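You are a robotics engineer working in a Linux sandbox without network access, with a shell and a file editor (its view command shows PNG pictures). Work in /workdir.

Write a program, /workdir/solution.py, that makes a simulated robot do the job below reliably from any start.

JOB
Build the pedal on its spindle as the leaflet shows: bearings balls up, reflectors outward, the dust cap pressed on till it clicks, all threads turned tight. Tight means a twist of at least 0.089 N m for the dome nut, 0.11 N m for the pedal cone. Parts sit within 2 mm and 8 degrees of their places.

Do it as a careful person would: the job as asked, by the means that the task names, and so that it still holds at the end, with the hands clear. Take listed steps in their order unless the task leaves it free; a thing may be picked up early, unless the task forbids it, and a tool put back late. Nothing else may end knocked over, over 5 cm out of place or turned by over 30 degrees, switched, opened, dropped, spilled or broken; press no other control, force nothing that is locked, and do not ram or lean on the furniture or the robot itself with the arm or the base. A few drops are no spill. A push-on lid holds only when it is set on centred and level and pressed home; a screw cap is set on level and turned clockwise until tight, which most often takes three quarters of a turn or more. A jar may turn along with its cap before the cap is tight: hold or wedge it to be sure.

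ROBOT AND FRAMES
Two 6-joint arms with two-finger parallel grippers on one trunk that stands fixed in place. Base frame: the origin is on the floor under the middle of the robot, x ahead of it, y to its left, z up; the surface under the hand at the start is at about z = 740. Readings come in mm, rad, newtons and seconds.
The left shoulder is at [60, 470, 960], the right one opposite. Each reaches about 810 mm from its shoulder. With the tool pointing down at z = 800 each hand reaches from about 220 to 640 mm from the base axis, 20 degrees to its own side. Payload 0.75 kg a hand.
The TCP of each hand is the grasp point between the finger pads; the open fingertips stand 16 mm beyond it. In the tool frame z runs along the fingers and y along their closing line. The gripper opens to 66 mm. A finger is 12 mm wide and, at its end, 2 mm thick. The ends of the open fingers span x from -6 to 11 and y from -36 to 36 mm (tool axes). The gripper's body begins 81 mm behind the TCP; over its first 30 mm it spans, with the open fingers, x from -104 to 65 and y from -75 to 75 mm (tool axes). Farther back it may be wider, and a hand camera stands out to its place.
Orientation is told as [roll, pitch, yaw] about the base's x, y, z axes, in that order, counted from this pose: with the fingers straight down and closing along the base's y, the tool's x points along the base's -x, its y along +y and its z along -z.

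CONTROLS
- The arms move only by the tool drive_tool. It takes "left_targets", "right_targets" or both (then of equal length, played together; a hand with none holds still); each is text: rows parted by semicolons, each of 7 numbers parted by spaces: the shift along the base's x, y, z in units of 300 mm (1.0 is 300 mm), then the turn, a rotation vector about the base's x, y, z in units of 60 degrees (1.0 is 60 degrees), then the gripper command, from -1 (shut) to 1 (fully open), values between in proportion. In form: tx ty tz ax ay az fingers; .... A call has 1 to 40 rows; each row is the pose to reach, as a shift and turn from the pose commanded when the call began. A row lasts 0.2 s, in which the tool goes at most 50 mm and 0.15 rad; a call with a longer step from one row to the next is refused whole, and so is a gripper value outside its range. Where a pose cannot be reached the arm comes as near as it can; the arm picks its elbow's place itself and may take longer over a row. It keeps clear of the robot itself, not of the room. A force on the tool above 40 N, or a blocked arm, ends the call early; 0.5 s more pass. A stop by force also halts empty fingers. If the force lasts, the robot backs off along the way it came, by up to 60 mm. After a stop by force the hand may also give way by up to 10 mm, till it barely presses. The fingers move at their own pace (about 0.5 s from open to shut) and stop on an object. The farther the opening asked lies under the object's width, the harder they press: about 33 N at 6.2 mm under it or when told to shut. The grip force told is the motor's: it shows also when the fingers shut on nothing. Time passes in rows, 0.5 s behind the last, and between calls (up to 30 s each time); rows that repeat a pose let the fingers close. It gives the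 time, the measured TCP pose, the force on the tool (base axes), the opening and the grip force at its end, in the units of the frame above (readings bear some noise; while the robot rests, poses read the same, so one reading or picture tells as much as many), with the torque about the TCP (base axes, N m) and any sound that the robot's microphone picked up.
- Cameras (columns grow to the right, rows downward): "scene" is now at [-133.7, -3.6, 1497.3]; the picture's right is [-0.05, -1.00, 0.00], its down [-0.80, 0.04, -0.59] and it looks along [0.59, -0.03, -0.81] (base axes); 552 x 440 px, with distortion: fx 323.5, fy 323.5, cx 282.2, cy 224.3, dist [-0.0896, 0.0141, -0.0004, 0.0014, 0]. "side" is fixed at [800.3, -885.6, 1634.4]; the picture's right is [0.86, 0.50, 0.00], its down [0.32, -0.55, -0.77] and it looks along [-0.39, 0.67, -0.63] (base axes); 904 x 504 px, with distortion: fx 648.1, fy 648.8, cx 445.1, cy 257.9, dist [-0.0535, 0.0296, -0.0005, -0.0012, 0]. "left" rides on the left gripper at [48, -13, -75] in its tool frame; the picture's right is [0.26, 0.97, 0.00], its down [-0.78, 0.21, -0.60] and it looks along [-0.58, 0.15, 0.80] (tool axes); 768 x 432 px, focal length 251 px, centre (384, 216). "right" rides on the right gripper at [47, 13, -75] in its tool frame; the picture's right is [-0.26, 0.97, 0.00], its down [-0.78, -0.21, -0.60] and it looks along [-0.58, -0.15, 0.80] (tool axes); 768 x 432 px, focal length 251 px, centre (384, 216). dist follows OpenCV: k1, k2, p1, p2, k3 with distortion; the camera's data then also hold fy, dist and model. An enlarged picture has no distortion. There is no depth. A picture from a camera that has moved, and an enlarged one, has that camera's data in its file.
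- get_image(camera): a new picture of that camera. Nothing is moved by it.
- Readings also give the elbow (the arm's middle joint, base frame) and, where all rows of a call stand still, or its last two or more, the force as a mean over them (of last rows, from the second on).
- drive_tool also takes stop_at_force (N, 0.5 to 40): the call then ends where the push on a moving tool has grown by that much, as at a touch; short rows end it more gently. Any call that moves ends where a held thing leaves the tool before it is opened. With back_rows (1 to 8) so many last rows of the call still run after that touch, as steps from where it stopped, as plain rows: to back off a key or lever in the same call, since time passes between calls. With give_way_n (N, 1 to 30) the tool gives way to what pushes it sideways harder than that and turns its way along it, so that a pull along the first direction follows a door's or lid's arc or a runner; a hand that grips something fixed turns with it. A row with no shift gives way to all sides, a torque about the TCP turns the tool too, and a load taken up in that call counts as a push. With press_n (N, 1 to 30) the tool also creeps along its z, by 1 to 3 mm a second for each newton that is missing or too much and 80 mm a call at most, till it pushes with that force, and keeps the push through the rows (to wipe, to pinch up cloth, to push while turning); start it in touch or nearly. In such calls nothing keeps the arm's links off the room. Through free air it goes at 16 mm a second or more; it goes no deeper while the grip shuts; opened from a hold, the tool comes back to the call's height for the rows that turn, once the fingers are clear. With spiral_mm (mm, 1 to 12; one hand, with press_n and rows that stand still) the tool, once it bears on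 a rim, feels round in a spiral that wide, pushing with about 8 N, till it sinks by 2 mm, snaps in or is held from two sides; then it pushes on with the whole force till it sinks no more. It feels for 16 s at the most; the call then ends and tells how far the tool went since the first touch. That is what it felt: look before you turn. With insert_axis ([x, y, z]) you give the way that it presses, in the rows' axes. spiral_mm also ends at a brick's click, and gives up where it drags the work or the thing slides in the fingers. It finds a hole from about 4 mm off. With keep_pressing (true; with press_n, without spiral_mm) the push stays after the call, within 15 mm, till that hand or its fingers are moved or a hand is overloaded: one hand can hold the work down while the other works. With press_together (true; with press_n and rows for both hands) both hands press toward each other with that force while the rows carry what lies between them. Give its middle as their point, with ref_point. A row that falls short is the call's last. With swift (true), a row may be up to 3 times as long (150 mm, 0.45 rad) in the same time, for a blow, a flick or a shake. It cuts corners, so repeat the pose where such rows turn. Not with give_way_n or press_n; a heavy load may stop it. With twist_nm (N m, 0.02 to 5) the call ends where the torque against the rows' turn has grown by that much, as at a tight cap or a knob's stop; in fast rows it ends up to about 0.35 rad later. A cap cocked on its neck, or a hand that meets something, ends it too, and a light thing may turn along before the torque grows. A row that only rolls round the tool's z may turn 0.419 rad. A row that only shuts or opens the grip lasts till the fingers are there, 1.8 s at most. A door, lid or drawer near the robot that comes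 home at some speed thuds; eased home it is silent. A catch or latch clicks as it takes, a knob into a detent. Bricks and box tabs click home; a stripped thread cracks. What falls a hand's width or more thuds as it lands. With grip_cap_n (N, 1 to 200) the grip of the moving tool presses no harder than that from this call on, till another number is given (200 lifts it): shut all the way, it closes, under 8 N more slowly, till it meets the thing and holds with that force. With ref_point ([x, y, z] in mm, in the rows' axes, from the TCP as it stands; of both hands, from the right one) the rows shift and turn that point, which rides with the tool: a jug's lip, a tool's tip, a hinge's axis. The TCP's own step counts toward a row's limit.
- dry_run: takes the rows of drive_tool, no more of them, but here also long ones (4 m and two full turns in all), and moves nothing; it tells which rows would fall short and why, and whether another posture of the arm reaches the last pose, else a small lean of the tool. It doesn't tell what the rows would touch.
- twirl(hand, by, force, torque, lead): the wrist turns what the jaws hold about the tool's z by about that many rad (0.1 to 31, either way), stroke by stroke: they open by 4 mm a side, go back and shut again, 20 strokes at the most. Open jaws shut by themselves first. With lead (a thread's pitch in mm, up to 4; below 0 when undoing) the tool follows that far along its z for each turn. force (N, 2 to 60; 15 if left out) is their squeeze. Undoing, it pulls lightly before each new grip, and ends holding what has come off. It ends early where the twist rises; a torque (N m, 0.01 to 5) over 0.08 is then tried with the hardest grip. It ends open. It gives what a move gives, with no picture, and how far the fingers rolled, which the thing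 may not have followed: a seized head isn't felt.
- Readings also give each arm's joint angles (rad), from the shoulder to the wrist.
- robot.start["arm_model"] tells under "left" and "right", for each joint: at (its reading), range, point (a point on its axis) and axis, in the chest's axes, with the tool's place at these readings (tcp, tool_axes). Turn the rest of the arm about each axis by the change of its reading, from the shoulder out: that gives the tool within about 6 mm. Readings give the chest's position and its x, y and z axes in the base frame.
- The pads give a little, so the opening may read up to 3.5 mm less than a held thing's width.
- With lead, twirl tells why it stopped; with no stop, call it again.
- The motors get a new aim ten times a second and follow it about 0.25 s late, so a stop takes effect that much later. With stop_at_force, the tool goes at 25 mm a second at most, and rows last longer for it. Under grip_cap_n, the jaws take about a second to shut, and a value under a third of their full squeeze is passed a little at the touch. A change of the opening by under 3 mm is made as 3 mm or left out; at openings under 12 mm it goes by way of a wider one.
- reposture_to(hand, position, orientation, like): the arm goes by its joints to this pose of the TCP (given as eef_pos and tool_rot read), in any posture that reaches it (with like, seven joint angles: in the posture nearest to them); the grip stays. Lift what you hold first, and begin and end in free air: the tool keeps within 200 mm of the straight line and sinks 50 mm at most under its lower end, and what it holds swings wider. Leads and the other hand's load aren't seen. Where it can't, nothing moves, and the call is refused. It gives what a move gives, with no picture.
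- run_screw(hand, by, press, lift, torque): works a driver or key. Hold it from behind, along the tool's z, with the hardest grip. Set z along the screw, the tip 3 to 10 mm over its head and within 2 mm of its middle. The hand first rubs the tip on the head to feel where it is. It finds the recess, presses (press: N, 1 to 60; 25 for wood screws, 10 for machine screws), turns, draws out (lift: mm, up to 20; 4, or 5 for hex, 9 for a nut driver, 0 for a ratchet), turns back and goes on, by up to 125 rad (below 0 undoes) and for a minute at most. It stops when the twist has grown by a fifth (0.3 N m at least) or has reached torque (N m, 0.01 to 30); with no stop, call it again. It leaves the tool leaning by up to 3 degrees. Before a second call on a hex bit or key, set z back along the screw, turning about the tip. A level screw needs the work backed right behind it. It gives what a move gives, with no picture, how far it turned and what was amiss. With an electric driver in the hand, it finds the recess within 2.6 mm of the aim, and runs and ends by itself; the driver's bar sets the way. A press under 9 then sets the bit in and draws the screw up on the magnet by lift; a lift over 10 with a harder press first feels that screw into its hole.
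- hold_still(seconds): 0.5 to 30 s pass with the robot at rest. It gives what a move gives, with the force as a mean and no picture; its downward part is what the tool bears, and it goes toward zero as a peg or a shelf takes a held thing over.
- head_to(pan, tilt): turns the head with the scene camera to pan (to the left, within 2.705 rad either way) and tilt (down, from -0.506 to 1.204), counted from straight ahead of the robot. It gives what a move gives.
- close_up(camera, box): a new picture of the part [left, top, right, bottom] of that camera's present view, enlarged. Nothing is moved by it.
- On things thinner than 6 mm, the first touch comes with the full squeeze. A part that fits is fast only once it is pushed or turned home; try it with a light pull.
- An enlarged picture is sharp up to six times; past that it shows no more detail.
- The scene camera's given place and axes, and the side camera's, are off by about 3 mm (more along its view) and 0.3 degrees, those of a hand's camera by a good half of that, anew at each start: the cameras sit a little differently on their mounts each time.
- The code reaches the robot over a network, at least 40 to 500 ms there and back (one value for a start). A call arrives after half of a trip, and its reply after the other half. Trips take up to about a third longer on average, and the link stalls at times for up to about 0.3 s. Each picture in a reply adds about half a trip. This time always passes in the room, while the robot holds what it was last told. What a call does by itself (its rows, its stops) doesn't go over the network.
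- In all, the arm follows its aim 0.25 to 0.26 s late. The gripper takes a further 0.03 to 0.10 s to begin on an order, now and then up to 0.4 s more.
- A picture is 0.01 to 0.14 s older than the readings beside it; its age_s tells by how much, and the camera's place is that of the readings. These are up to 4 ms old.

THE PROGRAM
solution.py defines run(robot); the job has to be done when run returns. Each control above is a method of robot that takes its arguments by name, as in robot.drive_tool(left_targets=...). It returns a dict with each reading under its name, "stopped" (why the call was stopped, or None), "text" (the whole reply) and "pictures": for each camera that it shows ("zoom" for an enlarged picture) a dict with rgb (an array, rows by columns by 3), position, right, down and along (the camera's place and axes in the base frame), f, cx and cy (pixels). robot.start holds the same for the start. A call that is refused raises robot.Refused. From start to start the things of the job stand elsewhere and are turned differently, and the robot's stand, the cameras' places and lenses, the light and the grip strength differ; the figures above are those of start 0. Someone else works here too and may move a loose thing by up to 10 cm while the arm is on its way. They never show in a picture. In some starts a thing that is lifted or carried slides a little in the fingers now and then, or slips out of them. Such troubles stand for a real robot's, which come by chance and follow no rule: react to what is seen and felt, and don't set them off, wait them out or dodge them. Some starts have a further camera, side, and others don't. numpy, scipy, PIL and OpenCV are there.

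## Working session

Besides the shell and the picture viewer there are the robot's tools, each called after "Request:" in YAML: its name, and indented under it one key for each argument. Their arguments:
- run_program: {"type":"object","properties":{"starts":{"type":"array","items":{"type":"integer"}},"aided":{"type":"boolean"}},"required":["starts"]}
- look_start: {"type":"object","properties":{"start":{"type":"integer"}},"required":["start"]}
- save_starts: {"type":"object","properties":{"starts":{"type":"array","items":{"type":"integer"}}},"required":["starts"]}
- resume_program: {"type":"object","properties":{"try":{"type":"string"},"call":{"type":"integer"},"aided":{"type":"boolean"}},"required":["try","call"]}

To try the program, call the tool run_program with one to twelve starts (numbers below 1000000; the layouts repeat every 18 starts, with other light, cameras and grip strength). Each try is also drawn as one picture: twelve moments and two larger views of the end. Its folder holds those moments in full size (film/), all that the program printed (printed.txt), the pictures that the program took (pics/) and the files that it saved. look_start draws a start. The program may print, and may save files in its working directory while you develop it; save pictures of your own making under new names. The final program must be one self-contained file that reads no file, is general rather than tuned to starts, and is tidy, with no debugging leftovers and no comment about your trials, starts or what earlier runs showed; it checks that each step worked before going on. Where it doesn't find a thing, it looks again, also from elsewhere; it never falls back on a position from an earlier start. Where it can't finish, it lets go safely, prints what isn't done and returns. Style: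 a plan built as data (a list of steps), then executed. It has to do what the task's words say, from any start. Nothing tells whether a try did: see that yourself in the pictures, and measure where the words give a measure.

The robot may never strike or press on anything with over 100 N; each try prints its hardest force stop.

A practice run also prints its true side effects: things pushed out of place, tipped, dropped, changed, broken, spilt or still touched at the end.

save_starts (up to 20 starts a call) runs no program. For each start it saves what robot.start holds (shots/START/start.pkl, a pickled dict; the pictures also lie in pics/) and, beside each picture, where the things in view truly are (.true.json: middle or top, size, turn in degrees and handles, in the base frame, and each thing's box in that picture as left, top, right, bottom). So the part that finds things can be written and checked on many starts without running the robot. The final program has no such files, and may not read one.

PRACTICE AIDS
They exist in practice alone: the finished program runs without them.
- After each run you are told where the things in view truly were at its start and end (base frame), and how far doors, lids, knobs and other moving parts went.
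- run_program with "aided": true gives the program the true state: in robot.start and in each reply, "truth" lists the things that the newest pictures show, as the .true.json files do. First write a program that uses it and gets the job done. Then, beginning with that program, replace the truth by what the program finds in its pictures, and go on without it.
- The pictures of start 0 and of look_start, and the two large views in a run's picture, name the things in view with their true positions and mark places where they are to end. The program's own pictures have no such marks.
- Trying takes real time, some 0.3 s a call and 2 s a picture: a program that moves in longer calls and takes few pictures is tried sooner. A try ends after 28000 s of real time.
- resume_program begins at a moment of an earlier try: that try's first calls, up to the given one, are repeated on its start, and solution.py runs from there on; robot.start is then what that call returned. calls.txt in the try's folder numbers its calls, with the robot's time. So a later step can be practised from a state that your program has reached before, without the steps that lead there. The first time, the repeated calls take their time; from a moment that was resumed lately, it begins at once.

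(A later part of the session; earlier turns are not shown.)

```bash
cd /workdir; grep -E "PROF|TRUTH|fingers|!|Error|TROUBLE" runs/040_start1/say.txt | cut -c1-230; cat /tmp/d1.txt /tmp/d2.txt; for d in dumps/*; do echo $d $(ls $d | wc -l) $(tail -n 1 $d/say.txt | cut -c1-60); done
```

```text
[965]   fingers 20.6 -> 20.2 0.0N [-0.5 -0.2 -0.6 -0.3 0.2 -0.0]
[976]   fingers 9.1 -> 12.4 13.2N [-0.3 0.3 -0.2 0.0 0.1 -0.0]
[977]   fingers 0.0 -> 12.0 31.1N [0.1 -0.2 -0.1 -0.0 0.0 0.0]
[978] TRUTH start [('washer', 855.0, -31.0), ('nut', 862.0, 145.0)]
[998] PROF 0.008 turned 8.8 gap 12.0 Fz 2: 6 6 6 2 6 7 8 5 7 7 5 6 9 5 4 6 8 4 4 7
[999] TRUTH again [('washer', 855.0, -32.0), ('nut', 862.0, 136.0)]
[1015] PROF -0.008 turned -6.6 gap 12.0 Fz 6: 2 -1 -0 -3 -3 -5 -5 -5 -2 -5 -3 -2 -5 -2 1 -5
[1029] PROF -0.03 turned -23.9 gap 12.2 Fz 9: -16 -20 -18 -16 -16 -10 -16 -11 -9 -8 -11 -4 -9 -8
[1030] TRUTH undone [('washer', 855.0, -30.0), ('nut', 862.0, 165.0)]
[1031]   fingers 20.6 -> 21.0 0.1N [-0.0 0.1 -0.1 -0.0 0.0 0.1]
[1037]   fingers 9.1 -> 12.4 13.3N [0.0 0.1 1.4 -0.0 -0.0 -0.0]
[1038]   fingers 0.0 -> 12.0 31.3N [-0.1 -0.7 -1.2 -0.2 0.0 0.1]
[1041] PROF 0.02 turned 3.2 gap 12.0 Fz 2: 7 8 14
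[1042] TRUTH gentle [('washer', 855.0, -31.0), ('nut', 863.0, 162.0)]
[1056] PROF -0.008 turned -5.4 gap 12.2 Fz 0: 6 -4 -11 -12 -5 -10 -8 -10 -12 -12 -8 -7 -12 -9
[1057] TRUTH undone [('washer', 855.0, -29.0), ('nut', 863.0, 166.0)]
[1058]   fingers 0.0 -> 12.2 30.2N [0.6 1.5 2.9 0.3 -0.0 0.0]
[1078] PROF 0.015 turned 16.7 gap 12.2 Fz -8: 8 10 10 9 11 6 11 10 12 8 13 9 13 12 14 14 16 16 18 15
[1079] TRUTH pulling [('washer', 859.0, -31.0), ('nut', 867.0, 152.0)]
[1080]   fingers 0.0 -> 12.0 31.0N [0.2 -2.3 -3.9 -0.5 0.1 -0.2]
[1095] PROF 0.015 turned 12.3 gap 12.0 Fz 10: 8 4 7 13 8 4 9 9 8 11 8 5 6 7 10
[1096] TRUTH bearing [('washer', 855.0, -31.0), ('nut', 862.0, 139.0)]
[1097]   fingers 20.6 -> 21.0 0.0N [-0.0 0.1 -0.0 0.0 -0.0 -0.2]
[1109]   fingers 9.1 -> 12.6 16.3N [0.5 0.7 0.0 0.1 -0.2 0.0]
[1110]   fingers 0.0 -> 12.2 30.9N [0.0 0.0 0.0 0.0 0.0 0.0]
[1119] PROF 0.02 turned 8.8 gap 12.4 Fz 1: 13 23 25 25 25 32 29 34 34
[1120] TRUTH on [('washer', 855.0, -32.0), ('nut', 863.0, 133.0)]
[1121]   fingers 20.6 -> 20.4 0.0N [-0.2 -0.1 0.9 -0.1 0.1 -0.4]
[1130]   fingers 9.1 -> 12.4 15.1N [0.3 0.3 0.7 0.1 -0.0 -0.0]
[1131]   fingers 0.0 -> 12.0 30.8N [0.1 0.0 -0.1 -0.0 0.0 0.0]
[1139] PROF 0.02 turned 7.8 gap 12.4 Fz -0: 18 24 20 32 30 32 34 39
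[1140] TRUTH on [('washer', 855.0, -33.0), ('nut', 862.0, 130.0)]
[1141]   fingers 20.6 -> 20.4 0.0N [-0.2 -0.2 0.5 -0.1 0.0 -0.2]
[1147]   fingers 9.1 -> 12.4 15.4N [0.3 0.5 0.1 0.1 -0.1 0.1]
[1148]   fingers 0.0 -> 12.2 30.5N [0.0 -0.1 0.0 -0.0 0.0 0.0]
[1155] PROF 0.02 turned 6.8 gap 12.4 Fz 0: 13 13 24 25 30 33 35
[1156] TRUTH on [('washer', 855.0, -33.0), ('nut', 862.0, 128.0)]
[1157]   fingers 20.6 -> 20.4 0.1N [-0.3 -0.5 0.9 -0.1 0.1 -0.2]
[1168]   fingers 9.1 -> 12.4 15.3N [-0.0 0.1 -0.2 0.1 0.0 -0.1]
[1169]   fingers 0.0 -> 12.0 30.9N [0.1 0.0 -0.2 -0.0 0.0 0.0]
[1175] PROF 0.02 turned 5.6 gap 12.4 Fz 3: 11 22 28 29 33 36
[1176] TRUTH on [('washer', 855.0, -34.0), ('nut', 862.0, 127.0)]
[1196] PROF -0.008 turned -7.3 gap 12.2 Fz 1: 20 9 6 7 4 -4 -5 -3 -8 -4 -5 -5 -6 -7 -5 -8 -14 -8 -9 -12
[1216]   ! drive_tool stopped in row 1 (right hand): the held thing left the tool; the commanded pose is now the measured one
[1226] PROF -0.03 turned -50.2 gap 0.0 Fz 1: -22 -23 -31 -26 -33 -34 -29 -19 -28 -25 -26 -28 -22 -24 -21 -22 -22 -18 -1 2 1 -7 -2 -5 -6 -3 -6 -4 2 -5
[1227] TRUTH undone [('washer', 855.0, -31.0), ('nut', 863.0, 135.0)]
[1242] PROF -0.06 turned -50.9 gap 0.0 Fz -1: -5 -4 -6 -5 -5 -5 -3 -3 -3 -4 -6 -4 -4 -4 -1
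[1243] TRUTH undone [('washer', 855.0, -31.0), ('nut', 863.0, 135.0)]
[1278] PROF 0.05 turned 98.5 gap 0.0 Fz 1: 6 -1 -1 4 3 4 3 1 -0 4 4 6 2 4 -1 4 2 2 -0 6 6 -2 8 5 2 6 5 3 2 5 -1 4 2 4 5
[1279] TRUTH on [('washer', 855.0, -29.0), ('nut', 863.0, 137.0)]
[1280]   fingers 20.6 -> 21.0 0.0N [1.2 -0.9 -0.1 0.2 0.2 -0.3]
fit the second reflector: stopped in row 2 (right hand): the force on the tool passed its limit at 40 N (the readings are from after the stop); the commanded pose is now the measured one
fit the second reflector: no way to take the reflector was found
The pedal is built.
fit the seal: the seal does not sit right in the fingers
fit the seal: max() iterable argument is empty
fit the seal: the seal was not found
fit the seal: the seal was not found
fit the seal: the seal was not found
fit the seal: the seal was not found
fit the seal: the seal was not found
Not done: fit the seal; fit the inner bearing; fit the studded plate; fit the barrel; fit the first tread block; fit the second tread block; fit the first reflector; fit the second reflector; fit the outer plate; fit the first washer; fit the second washer; screw on the first dome nut; screw on the second dome nut; fit the outer bearing; screw on the cone; press on the dust cap
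fit the studded plate: stopped in row 7 (left hand): the held thing left the tool; the commanded pose is now the measured one
fit the studded plate: no way to take the studded plate was found
fit the studded plate: no way to take the studded plate was found
fit the studded plate: no way to take the studded plate was found
fit the studded plate: no way to take the studded plate was found
fit the studded plate: no way to take the studded plate was found
fit the studded plate: no way to take the studded plate was found
Not done: fit the studded plate; fit the barrel; fit the first tread block; fit the second tread block; fit the first reflector; fit the second reflector; fit the outer plate; fit the first washer; fit the second washer; screw on the first dome nut; screw on the second dome nut; fit the outer bearing; screw on the cone; press on the dust cap
fit the first reflector: the reflector is not in its seat
fit the first reflector: no way to take the reflector was found
The pedal is built.
fit the studded plate: stopped in row 4 (left hand): the held thing left the tool; the commanded pose is now the measured one
fit the second reflector: the reflector would not go on
fit the second reflector: the reflector is not in its seat
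fit the second reflector: no way to take the reflector was found
The pedal is built.
fit the seal: stopped in row 17 (left hand): the force on the tool passed its limit at 40 N (the readings are from after the stop); the commanded pose is now the measured one
fit the second reflector: the reflector is not in its seat
fit the second reflector: no way to take the reflector was found
The pedal is built.
fit the first reflector: the reflector is not in its seat
fit the first reflector: no way to take the reflector was found
fit the second reflector: the reflector is not in its seat
fit the second reflector: no way to take the reflector was found
The pedal is built.
screw on the cone: the cone would not turn tight
dumps/039_start1 255 [1641] PRINT The pedal is built.
dumps/039_start11 268 [1395] PRINT The pedal is built.
dumps/039_start13 228 [741] PRINT Not done: fit the seal; fit the inner bearing; f
dumps/039_start2 96 [353] PRINT Not done: fit the studded plate; fit the barrel;
dumps/039_start3 324 [1727] PRINT The pedal is built.
dumps/039_start4 273 [1761] PRINT The pedal is built.
dumps/039_start5 278
dumps/039_start7 268 [1446] PRINT The pedal is built.
```

```bash
cd /workdir && ls && wc -l src/*.py
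```

```text
build.sh
cache
dumps
ed.py
exp
pics
runs
shots
solution.py
src
src_v1
start0
tools_mont.py
up.py
v
   127 src/10_geometry.py
   233 src/20_shape.py
   246 src/25_models.py
   271 src/30_fit.py
   359 src/40_arm.py
   131 src/45_finding.py
   168 src/50_bench.py
   248 src/60_planning.py
   539 src/70_skills.py
    60 src/80_plan.py
  2382 total
```

```bash
cd /workdir && cat src/70_skills.py
```

```text
# ---------------------------------------------------------------- handling things

ATTEMPTS = 7


class Worker:
    """Carries out one step of the plan, looking as it goes. It finds both arms parked and leaves them so."""

    def __init__(self, bench, step):
        self.bench, self.step = bench, step
        self.arm, self.move = bench.arms[0], None

    def work(self):
        raise NotImplementedError

    def carry_out(self):
        """Does the work, starting over after each mishap. Tells whether it got done."""
        mishaps = (Trouble, self.bench.robot.Refused, ValueError)
        for attempt in range(ATTEMPTS):
            try:
                if attempt:
                    self.recover(attempt)
                self.work()
                self.park()
                return True
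            except mishaps as mishap:
                print(f"{self.step.title}: {mishap}")
        for action in (self.unload, self.park):
            with suppress(*mishaps):
                action()
        return False

    def unload(self):
        self.release()

    def recover(self, attempt):
        self.unload()
        self.park()
        self.bench.track_landmarks()

    def travel(self, goal):
        """A quick move to the goal by the lowest way that keeps clear of everything."""
        arm, room = self.arm, Room(self.bench)
        ends, routes = (arm.hand, goal), []

        def margin(q):
            hand = arm.linkage.real(arm.linkage.forward(q))
            wanted = min(20, *(0.4 * norm(difference(hand, end) * [1, 1, 0.5, 80, 80, 80]) for end in ends))
            return min(room.gaps(hand, max(arm.gap, arm.opening), arm.load)) - wanted

        for level, inward in itertools.product(np.r_[0, min(end[2, 3] for end in ends) + 20:1030:25], (0, 60)):
            vias = [shifted(end, (-inward * (end[0, 3] > 380), 0, max(0, level - end[2, 3]))) for end in ends]
            path = arm.route(*[via for via, end in zip(vias, ends) if norm(via - end) > 1], goal)
            routes.append((min(map(margin, path[:-2]), default=0), path))
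            if routes[-1][0] >= 0:
                break
        expect(arm.follow(max(routes, key=lambda route: route[0])[1]))

    def withdraw(self, distance):
        expect(self.arm.glide(self.arm.hand @ pose((0, 0, -distance)), 9))

    def park(self):
        arm = self.arm
        if not arm.load and Room(self.bench).gaps(arm.hand, arm.gap)[0] < 6:
            self.withdraw(30)
        if norm(arm.hand - arm.home) > 60:
            self.travel(arm.home)
        arm.go_home()

    def use(self, arm):
        if arm is not self.arm and norm(self.arm.hand - self.arm.home) > 60:
            self.park()
        if arm is not self.arm or norm(arm.hand - arm.home) < 60:
            arm.go_home()       # a stop of the other arm may have shifted its aim
        self.arm = arm

    def scout(self, part):
        """Looks for a part from straight above with the hands' cameras, first where it was last."""
        bench = self.bench
        areas = [np.array([x, y, TABLE]) for x in (290, 440, 590) for y in range(-480, 481, 160)]
        for middle in sorted(areas, key=lambda area: norm(area - part.place)):
            views = [(arm, pose(middle + 290 * UP, tool_axes(azimuth, 0.15)) @ inverse(arm.mount))
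                     for arm in bench.arms for azimuth in np.arange(24) * WHOLE / 24]
            arm, hand = min(views, key=lambda view: view[0].linkage.strain(view[1]))
            if arm.linkage.strain(hand) < np.inf and min(Room(bench).gaps(hand, FULL_OPENING)) > 20:
                self.use(arm)
                arm.opening = FULL_OPENING
                self.travel(hand)
                body = bench.match(part, bench.look(arm, bench.landmark_near(middle), middle + box(210, 220, 0), 0))
                if body.support > FOUND:
                    return part.adopt(body)
        raise Trouble(f"the {part.name} was not found")

    def approach(self, part, plan):
        """Brings a hand before the part, and plans anew until the part lies as the plan took it to."""
        for _ in range(4):
            self.move, planned = plan(), part.corners
            self.use(self.move.arm)
            self.arm.opening = self.move.opening + 12
            self.travel(part.pose @ self.move.hold @ pose((0, 0, -65)))
            self.bench.study(self.arm, part, afresh=True)
            if KDTree(planned).query(part.corners)[0].max() < 4 and norm(planned - part.corners, axis=1).max() < 8:
                return
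        raise Trouble(f"the {part.name} could not be made out")

    def grasp(self, part):
        arm, move = self.arm, self.move
        arm.opening = move.opening
        for back, across, up, tilt in ((20, 1.5, 4, 2), (0, 0.8, 0.3 + 0.25 * move.grip.slack, 1.2)):
            expect(arm.glide(part.pose @ move.hold @ pose((0, 0, -back - 2)), 10))
            self.bench.study(arm, part, afresh=False)
            arm.settle(part.pose @ move.hold @ pose((0, 0, -back)), across=across, up=up, tilt=tilt)
        arm.set_fingers(move.grip.width - part.kind.squeeze)
        if not self.gripping or arm.gap > move.grip.width + 1.5:
            raise Trouble(f"the fingers missed the {part.name}")

    @property
    def gripping(self):
        return self.arm.gap > max(1.5, self.move.grip.width - 3.5) and self.arm.read("gripper_force") > 3

    def pick(self, part, lift):
        self.grasp(part)
        arm, pinch = self.arm, pose(self.move.grip.point, self.move.hold[:3, :3])
        held = inverse(arm.hand) @ part.pose @ pinch
        held = pose(held[:3, 3] * (1, 0, 1), swung(held, 1, (0, 1, 0))[:3, :3]) @ inverse(pinch)
        arm.part, arm.load = part, part.moved(held)
        expect(arm.glide(raised(arm.hand, lift), 5))
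        self.check_load()

    def check_load(self, sight=None):
        """Finds how the part sits between the fingers. They keep it centred, but it may slide and tip."""
        arm, load = self.arm, self.arm.load
        if not self.gripping:
            raise Trouble(f"the {load.name} left the fingers")
        picture = sight.pictures[-1] if sight else arm.picture(carry(arm.hand, load.surroundings(8)))
        pinch = carry(load.pose, self.move.grip.point)
        play = np.diag(np.array([1.0, 0.25, 1.0, 3 * DEG, 3 * DEG, 1 * DEG]) ** 2)
        for doubtful in (1, 9):
            body = load.moved(spread=doubtful * doubt_at(play, load.place - pinch))
            if settle_on(Sight([picture], arm.mount), [body], body, fingers_at(arm.gap)) > 0.5:
                break
        if body.support < 0.35:
            raise Trouble(f"the {load.name} does not sit right in the fingers")
        load.pose, load.support = body.pose, body.support

    def release(self, opening=None):
        arm = self.arm
        if arm.part:
            arm.part.pose, arm.part.spread = arm.hand @ arm.load.pose, doubt(2, 2, 3, 3)
        arm.part = arm.load = None
        if self.move:
            arm.set_fingers(opening or max(arm.opening, self.move.opening))

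    def put_down(self):
        """Leaves the held part at the move's goal on the table."""
        arm, bench, goal, part = self.arm, self.bench, self.move.goal, self.arm.part
        self.travel(raised(goal @ inverse(arm.load.pose), 25))
        bench.look(arm, bench.landmark_near(goal[:3, 3]), needed=0)
        with suppress(Trouble):
            self.check_load()
        arm.settle(raised(goal @ inverse(arm.load.pose), 12), across=3, up=2, tilt=1.2)
        expect(arm.glide(raised(goal, 2) @ inverse(arm.load.pose), 3, free=False))
        arm.dip(arm.load.place, (arm.hand @ arm.load.pose - goal)[2, 3] + 1)
        self.release()
        part.pose = bench.ground.rested(part.shape, swung(goal, 2, UP)[:3, :3], part.middle[None])[0]
        part.spread, part.perches = doubt(5, 0, 0, 5 * bool(part.kind.period)), []
        self.withdraw(65)
        bench.study(arm, part, afresh=True)


class Surveyor(Worker):
    """Finds the things on the table."""

    def work(self):
        self.bench.survey()

    def recover(self, attempt):
        self.park()


class Hauler(Worker):
    """Slides the jig along the table, by its collar, to where the arms work well on it."""

    def work(self):
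        for _ in range(6):
            move = Planner(self.bench, self.bench.jig).towing()
            if not move:
                break
            self.tow(move)

    def tow(self, move):
        jig = self.bench.jig
        self.approach(jig, lambda: move)
        self.grasp(jig)
        arm = self.arm
        start, hold = arm.hand, inverse(jig.pose) @ arm.hand
        for _ in range(2):
            way = (move.goal @ hold - arm.hand)[:3, 3] * (1, 1, 0)
            if norm(way) > 8 and arm.gap > move.grip.width - 1:
                goal = pose([*(arm.hand[:2, 3] + unit(way)[:2] * min(50, norm(way))), start[2, 3]], start[:3, :3])
                arm.glide(goal, 9, free=False, push=10 * unit(way) + 4 * UP)
        self.release()
        moved = arm.hand @ inverse(hold)
        jig.pose = upright(*moved[:2, 3], TABLE, yaw_of(moved))
        self.withdraw(100)
        self.park()
        self.bench.track_landmarks()


# ---------------------------------------------------------------- fitting parts

HARDEST_PUSH = 27.0     # N
STROKE_END = 2.6        # the wrist turns threads between this angle and its opposite


def likeliest_hole(misses):
    """Where a hole most likely lies from where it was seen, given the places at which a part did not go in."""
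    places = np.mgrid[-10:11, -10:11, 0:1].reshape(3, -1).T / 5

    def nearness(spot, spread=0.5):
        return np.exp(-0.5 * (norm((places - spot)[:, :2], axis=1) / spread) ** 2)

    belief = nearness(0, 0.6) * np.prod([1 - 0.7 * nearness(miss) for miss in misses], axis=0)
    return max(places, key=lambda spot: belief @ nearness(spot))


class Fitter(Worker):
    """Fetches a part, slips it on and presses it home."""

    def __init__(self, bench, step):
        super().__init__(bench, step)
        loose = [part for part in bench.parts if part.kind is step.kind and part.seat is None]
        self.part = max(loose, key=lambda part: part.found)
        self.site = None        # the part's seat on the jig, turned as the hand brings it
        self.seat = None        # and where that was last seen
        self.height = None      # how far above the seat the part was left, once it is on

    def work(self):
        if self.height is None:
            if not self.arm.load:
                self.fetch()
            self.put_on()
        if self.part.seat is None:
            self.finish()
        self.part.pose, self.part.seat = self.bench.jig.pose @ self.site, self.site

    def fetch(self):
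        """Takes the part up, by way of a better place on the table if need be."""
        bench, part, step = self.bench, self.part, self.step
        for _ in range(4):
            self.approach(part, lambda: Planner(bench, part).next_move(bench.jig.pose @ step.seat, step.depth))
            self.pick(part, 30 + step.depth * self.is_on(part.pose))
            if self.move.final:
                self.site, self.seat = inverse(bench.jig.pose) @ self.move.goal, self.move.goal
                return
            self.put_down()
        raise Trouble(f"the {part.name} could not be taken as it must go on")

    def is_on(self, frame, play=3.0, above=0.0):
        """Whether the part, at this pose, is on its spindle, stud or slot."""
        offset = (frame - self.bench.jig.pose @ self.step.seat)[:3, 3]
        return norm(offset[:2]) < play and -3 < offset[2] < self.step.depth + above

    @property
    def carrying(self):
        return bool(self.arm.load) and self.gripping and not self.is_on(self.arm.hand @ self.arm.load.pose)

    def unload(self):
        if not self.carrying:
            return self.release()
        self.move = Planner(self.bench, self.part).putting_away(self.move)
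        self.put_down()

    def recover(self, attempt):
        """Gets the hand clear, with the part if that may do, and finds out where things are."""
        bench, part = self.bench, self.part
        if not (self.carrying and self.move.final and attempt % 2):
            self.unload()
        self.park()
        was_near, was_on, self.height = self.is_on(part.pose, 25, 60), self.height is not None, None
        bench.track_landmarks()
        if self.arm.load or part.seat is not None:
            return
        if was_near and self.move.final and self.seen_on():
            self.height = None if was_on and not part.kind.threaded else (part.pose - self.seat)[2, 3]
            return
        self.park()
        if not bench.seek(part, bench.glance(around(part.place, 130))) or attempt % 3 == 0:
            self.scout(part)

    def seen_on(self):
        """Goes to look whether the part has stayed on the pedal."""
        self.seat = self.bench.jig.pose @ self.site
        self.use(self.move.arm)
        self.travel(raised(self.seat, self.step.depth + 25) @ self.move.hold)
        return self.unseated(self.step.depth) < np.inf and self.is_on(self.part.pose, above=2)

    def inspect(self):
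        """Looks at the held part and at what it goes on."""
        arm, bench = self.arm, self.bench
        held = arm.load.moved(arm.hand @ arm.load.pose)
        sight = bench.look(arm, bench.jig, np.vstack([held.surroundings(6), around(held.place - 8 * UP, 20)]))
        self.check_load(sight)
        guide, self.seat = bench.guide(self.step), bench.jig.pose @ self.site
        if guide is not bench.jig:
            nominal = bench.jig.pose @ guide.seat
            last, guide.pose = guide.pose, nominal
            seen = bench.refit(sight, guide, doubt(0.5, 0.15, 0.2, 2))
            guide.pose = seen.pose if seen.support > 0.5 else last
            self.seat = guide.pose @ inverse(nominal) @ self.seat

    @property
    def offset(self):
        """How far the held part is from its seat."""
        return (self.arm.hand @ self.arm.load.pose - self.seat)[:3, 3]

    def line_up(self, spot, aim):
        """Hovers just over a spot, told from the seat, until a look confirms the aim. Tells where it is headed."""
        arm = self.arm
        for again in range(4):
            above = arm.swung_up(shifted(self.seat, spot) @ inverse(arm.load.pose), arm.load.place, 3)
            if norm(arm.miss(above, arm.load.place)[:3]) > 4:
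                expect(arm.glide(raised(above, 0.5)))
            if arm.settle(above, arm.load.place, aim * (1 + 0.3 * again), up=1.5) and again:
                break
            self.inspect()
            if self.offset[2] < spot[2] - 2.2:
                break
        return (arm.swung_up(arm.hand, arm.load.place, spot[2] - self.offset[2]) @ arm.load.pose - self.seat)[:3, 3]

    def lowest(self):
        """How near to its seat the held part can be taken before the hand meets something."""
        hand, room = self.seat @ inverse(self.arm.load.pose), Room(self.bench)
        for level in np.arange(0, 22, 0.5):
            fingers, gripper = room.gaps(raised(hand, level), self.move.grip.width)
            if fingers > 0.3 and gripper > 5:
                break
        return level

    def backs_off(self):
        """Lifts the held part a little, and tells whether it came; a tight fit does not."""
        start = self.arm.hand
        expect(self.arm.glide(raised(start, 6), free=False))
        return (self.arm.hand - start)[2, 3] > 2.5

    def pass_gate(self, gate):
        """Takes the held part down past an edge on which it could catch. Tells whether the hand can go on with it."""
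        arm, height, misses = self.arm, gate.z - self.step.z, []
        for _ in range(10):
            headed = self.line_up(likeliest_hole(misses) + height * UP, gate.aim)
            if self.lowest() > height:
                return False
            arm.dip(arm.load.place, self.offset[2] - height + min(4.5, height))
            self.inspect()
            if norm(self.offset[:2]) < 1.8 and (self.offset[2] < height - 2.2 or self.part.kind.threaded):
                return True
            if not self.backs_off():
                return False
            misses.append(headed)
        raise Trouble(f"the {self.part.name} would not go on")

    def descend(self, level):
        """Lowers the held part, in stages too short to strip it from the fingers. Tells whether it got this low."""
        arm, stuck = self.arm, 0
        for _ in range(25):
            if self.offset[2] < level + 1.2 or stuck > 1:
                break
            stage = max(self.offset[2] - 11, level - 0.7)
            expect(arm.glide(raised(self.seat, stage) @ inverse(arm.load.pose), 4, free=False, push=-1.5 * UP))
            if self.offset[2] > stage + 5:
                stuck = 0 if self.backs_off() else stuck + 1
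                self.inspect()
            elif stage < level:
                break
        return self.offset[2] < level + 5

    def engage(self):
        """Brings the held part over its place and past the gates. Tells whether the hand can go on with it."""
        step = self.step
        self.travel(raised(self.bench.jig.pose @ self.site, step.depth + 22) @ inverse(self.arm.load.pose))
        self.inspect()
        for gate in step.gates:
            level = gate.z - step.z + 7
            if gate is not step.gates[0] and self.offset[2] > level + 6:
                if not self.descend(level):
                    return False
                self.inspect()
            if not self.pass_gate(gate):
                return False
        return True

    def put_on(self):
        if self.engage():
            self.descend(self.lowest())
        self.height = max(self.offset[2], 0)
        self.release()

    def push_down(self, goal):
        """Takes the hand straight down to the goal, pushing the harder the more it is held up, and firmly at last."""
        arm, force = self.arm, 0.0
        for _ in range(40):
            height = (arm.hand - goal)[2, 3]
            stage = max(height - min(9, HARDEST_PUSH + 4 - force), -1)
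            arm.glide(raised(goal, stage), 4, free=False, push=-min(force + 6 * (height < 1), HARDEST_PUSH) * UP)
            reached = (arm.hand - goal)[2, 3]
            if self.pressed(height) or force == HARDEST_PUSH and reached > height - 0.3:
                return
            force = np.clip(force + np.clip(0.7 * (reached - stage - 0.5), -5, 5) + 2 * (stage < 0), 0, HARDEST_PUSH)

    def pressed(self, height):
        return height < 1

    def tamp(self):
        """Presses the part home with the fingertips."""
        move = Planner(self.bench, self.part).tamping(self.seat, self.arm)
        goal, tip = move.goal @ move.hold, carry(inverse(move.hold), move.grip.point)
        self.use(move.arm)
        arm = self.arm
        arm.opening = move.opening + 6
        if norm(arm.miss(goal, tip) * [1, 1, 0, 30, 30, 30]) > 5:
            self.travel(raised(goal, self.height + 25))
            self.bench.look(arm, self.bench.jig)
        expect(arm.glide(raised(goal, self.height + 5)))
        self.bench.look(arm, self.bench.jig, around(carry(arm.hand, tip), 25))
        arm.settle(raised(goal, self.height + 5), tip, across=0.7, up=2)
        arm.set_fingers(move.grip.width)
        self.push_down(goal)
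        expect(arm.glide(raised(arm.hand, 6), free=False, opening=move.opening + 12))
        self.withdraw(20)

    def unseated(self, height):
        """Looks how far the part is from its seat; it may have stayed this high above it."""
        bench, part, fits = self.bench, self.part, []
        part.pose = raised(self.seat, height / 2)
        sight = bench.look(self.arm, bench.jig, part.surroundings(10 + height / 2))
        for level in np.arange(0, height + 1.5, 3):
            part.pose = raised(self.seat, level)
            fits.append(bench.refit(sight, part, doubt(0.5, 1.5, 2, 4), 4 if part.kind is NUT else 1))
        part.adopt(max(fits, key=lambda body: body.support))
        miss = difference(part.pose, self.seat)
        return norm(miss[:5] * [0.6, 0.6, 1, 12, 12]) if part.support > 0.4 else np.inf

    def finish(self):
        if self.height < self.part.kind.drop + 8:
            self.withdraw(25)
            if self.unseated(self.height) < 1.0 and self.pressed(0):
                return
        for _ in range(2):
            self.tamp()
            if self.unseated(3) < 1.8:
                return
        raise Trouble(f"the {self.part.name} is not in its seat")


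class Snapper(Fitter):
    """Fits a part that clicks when it is home."""

    def put_on(self):
        for arm in self.bench.arms:
            arm.sounds = ""
        super().put_on()

    def pressed(self, height):
        return any(sound in arm.sounds for arm in self.bench.arms for sound in ("snap", "click"))

    def finish(self):
        super().finish()
        if not self.pressed(0):
            print(f"{self.step.title}: it is in its seat and was pressed hard, but no click was heard")


class Screwer(Fitter):
    """Fits a threaded part and turns it tight."""

    @property
    def loose(self):
        """An opening in which the fingers turn freely about the part."""
        return 2 * self.part.kind.radius + 5.5

    def put_on(self):
        self.engage()
        self.height = self.offset[2]

    def regrip(self):
        """Lets the part go, turns the wrist back and takes the part again."""
        arm, bench, part, centred = self.arm, self.bench, self.part, self.arm.hand
        self.release(self.loose)
        arm.settle(raised(centred, 0.5), across=1.5, up=2, tilt=2)
        expect(arm.roll(-SIXTH * ((arm.q[5] + STROKE_END + 0.1) // SIXTH)))
        for _ in range(2):
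            part.pose = upright(*self.seat[:2, 3], part.place[2], yaw_of(part.pose))
            seen = bench.refit(bench.look(arm, bench.jig, part.surroundings(10)), part, doubt(0.7, 1, 1, 5), 3)
            if seen.support < FOUND:
                raise Trouble(f"the {part.name} came off its thread")
            part.pose = upright(*seen.place, yaw_of(seen.pose))
            yaws = np.arange(0, WHOLE, part.kind.period or DEG)
            hand = min((part.pose @ upright(0, 0, 0, yaw) @ self.move.hold for yaw in yaws), key=lambda option: norm(option - arm.hand))
            if (arm.hand - hand)[2, 3] < 9:
                break
            expect(arm.glide(raised(hand, 6)))
        arm.settle(hand, across=0.6, up=0.7)
        arm.set_fingers(self.move.grip.width - (4 if part.kind.period else 9))
        arm.part, arm.load = part, part.moved(inverse(arm.hand) @ part.pose)

    def stroke(self):
        """Turns the held part as far as the wrist goes, slowly near its seat. Tells whether it met resistance."""
        arm, pace = self.arm, 0.04 if self.offset[2] < 2 else 0.3
        arm.set_fingers(arm.opening, bearing=6)
        while arm.q[5] < STROKE_END - 0.1:
            angle = min(STROKE_END - arm.q[5], 39 * pace)
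            if arm.roll(angle, pace, THREAD_PITCH * angle / WHOLE, twist_nm=0.07) or arm.twist > 0.13:
                return True
        return False

    def tighten(self):
        """Turns on in small steps with the hardest grip, and tells whether the wrist then bears the step's twist."""
        arm, felt = self.arm, [0.0]
        arm.set_fingers(0, bearing=8)
        for _ in range(25):
            arm.roll(0.008)
            felt.append(arm.twist)
            if np.mean(felt[-2:]) > self.step.twist:
                return True
        return False

    def finish(self):
        for _ in range(20):
            square = self.arm.load and abs(self.arm.gap + 1 - self.move.grip.width) < 1.3
            if square and self.stroke() and self.offset[2] < 3 and self.tighten():
                break
            self.regrip()
        else:
            raise Trouble(f"the {self.part.name} would not turn tight")
        self.release(self.loose)
        self.withdraw(25)
        if self.unseated(0) > 1.8:
            raise Trouble(f"the {self.part.name} is not in its seat")
```

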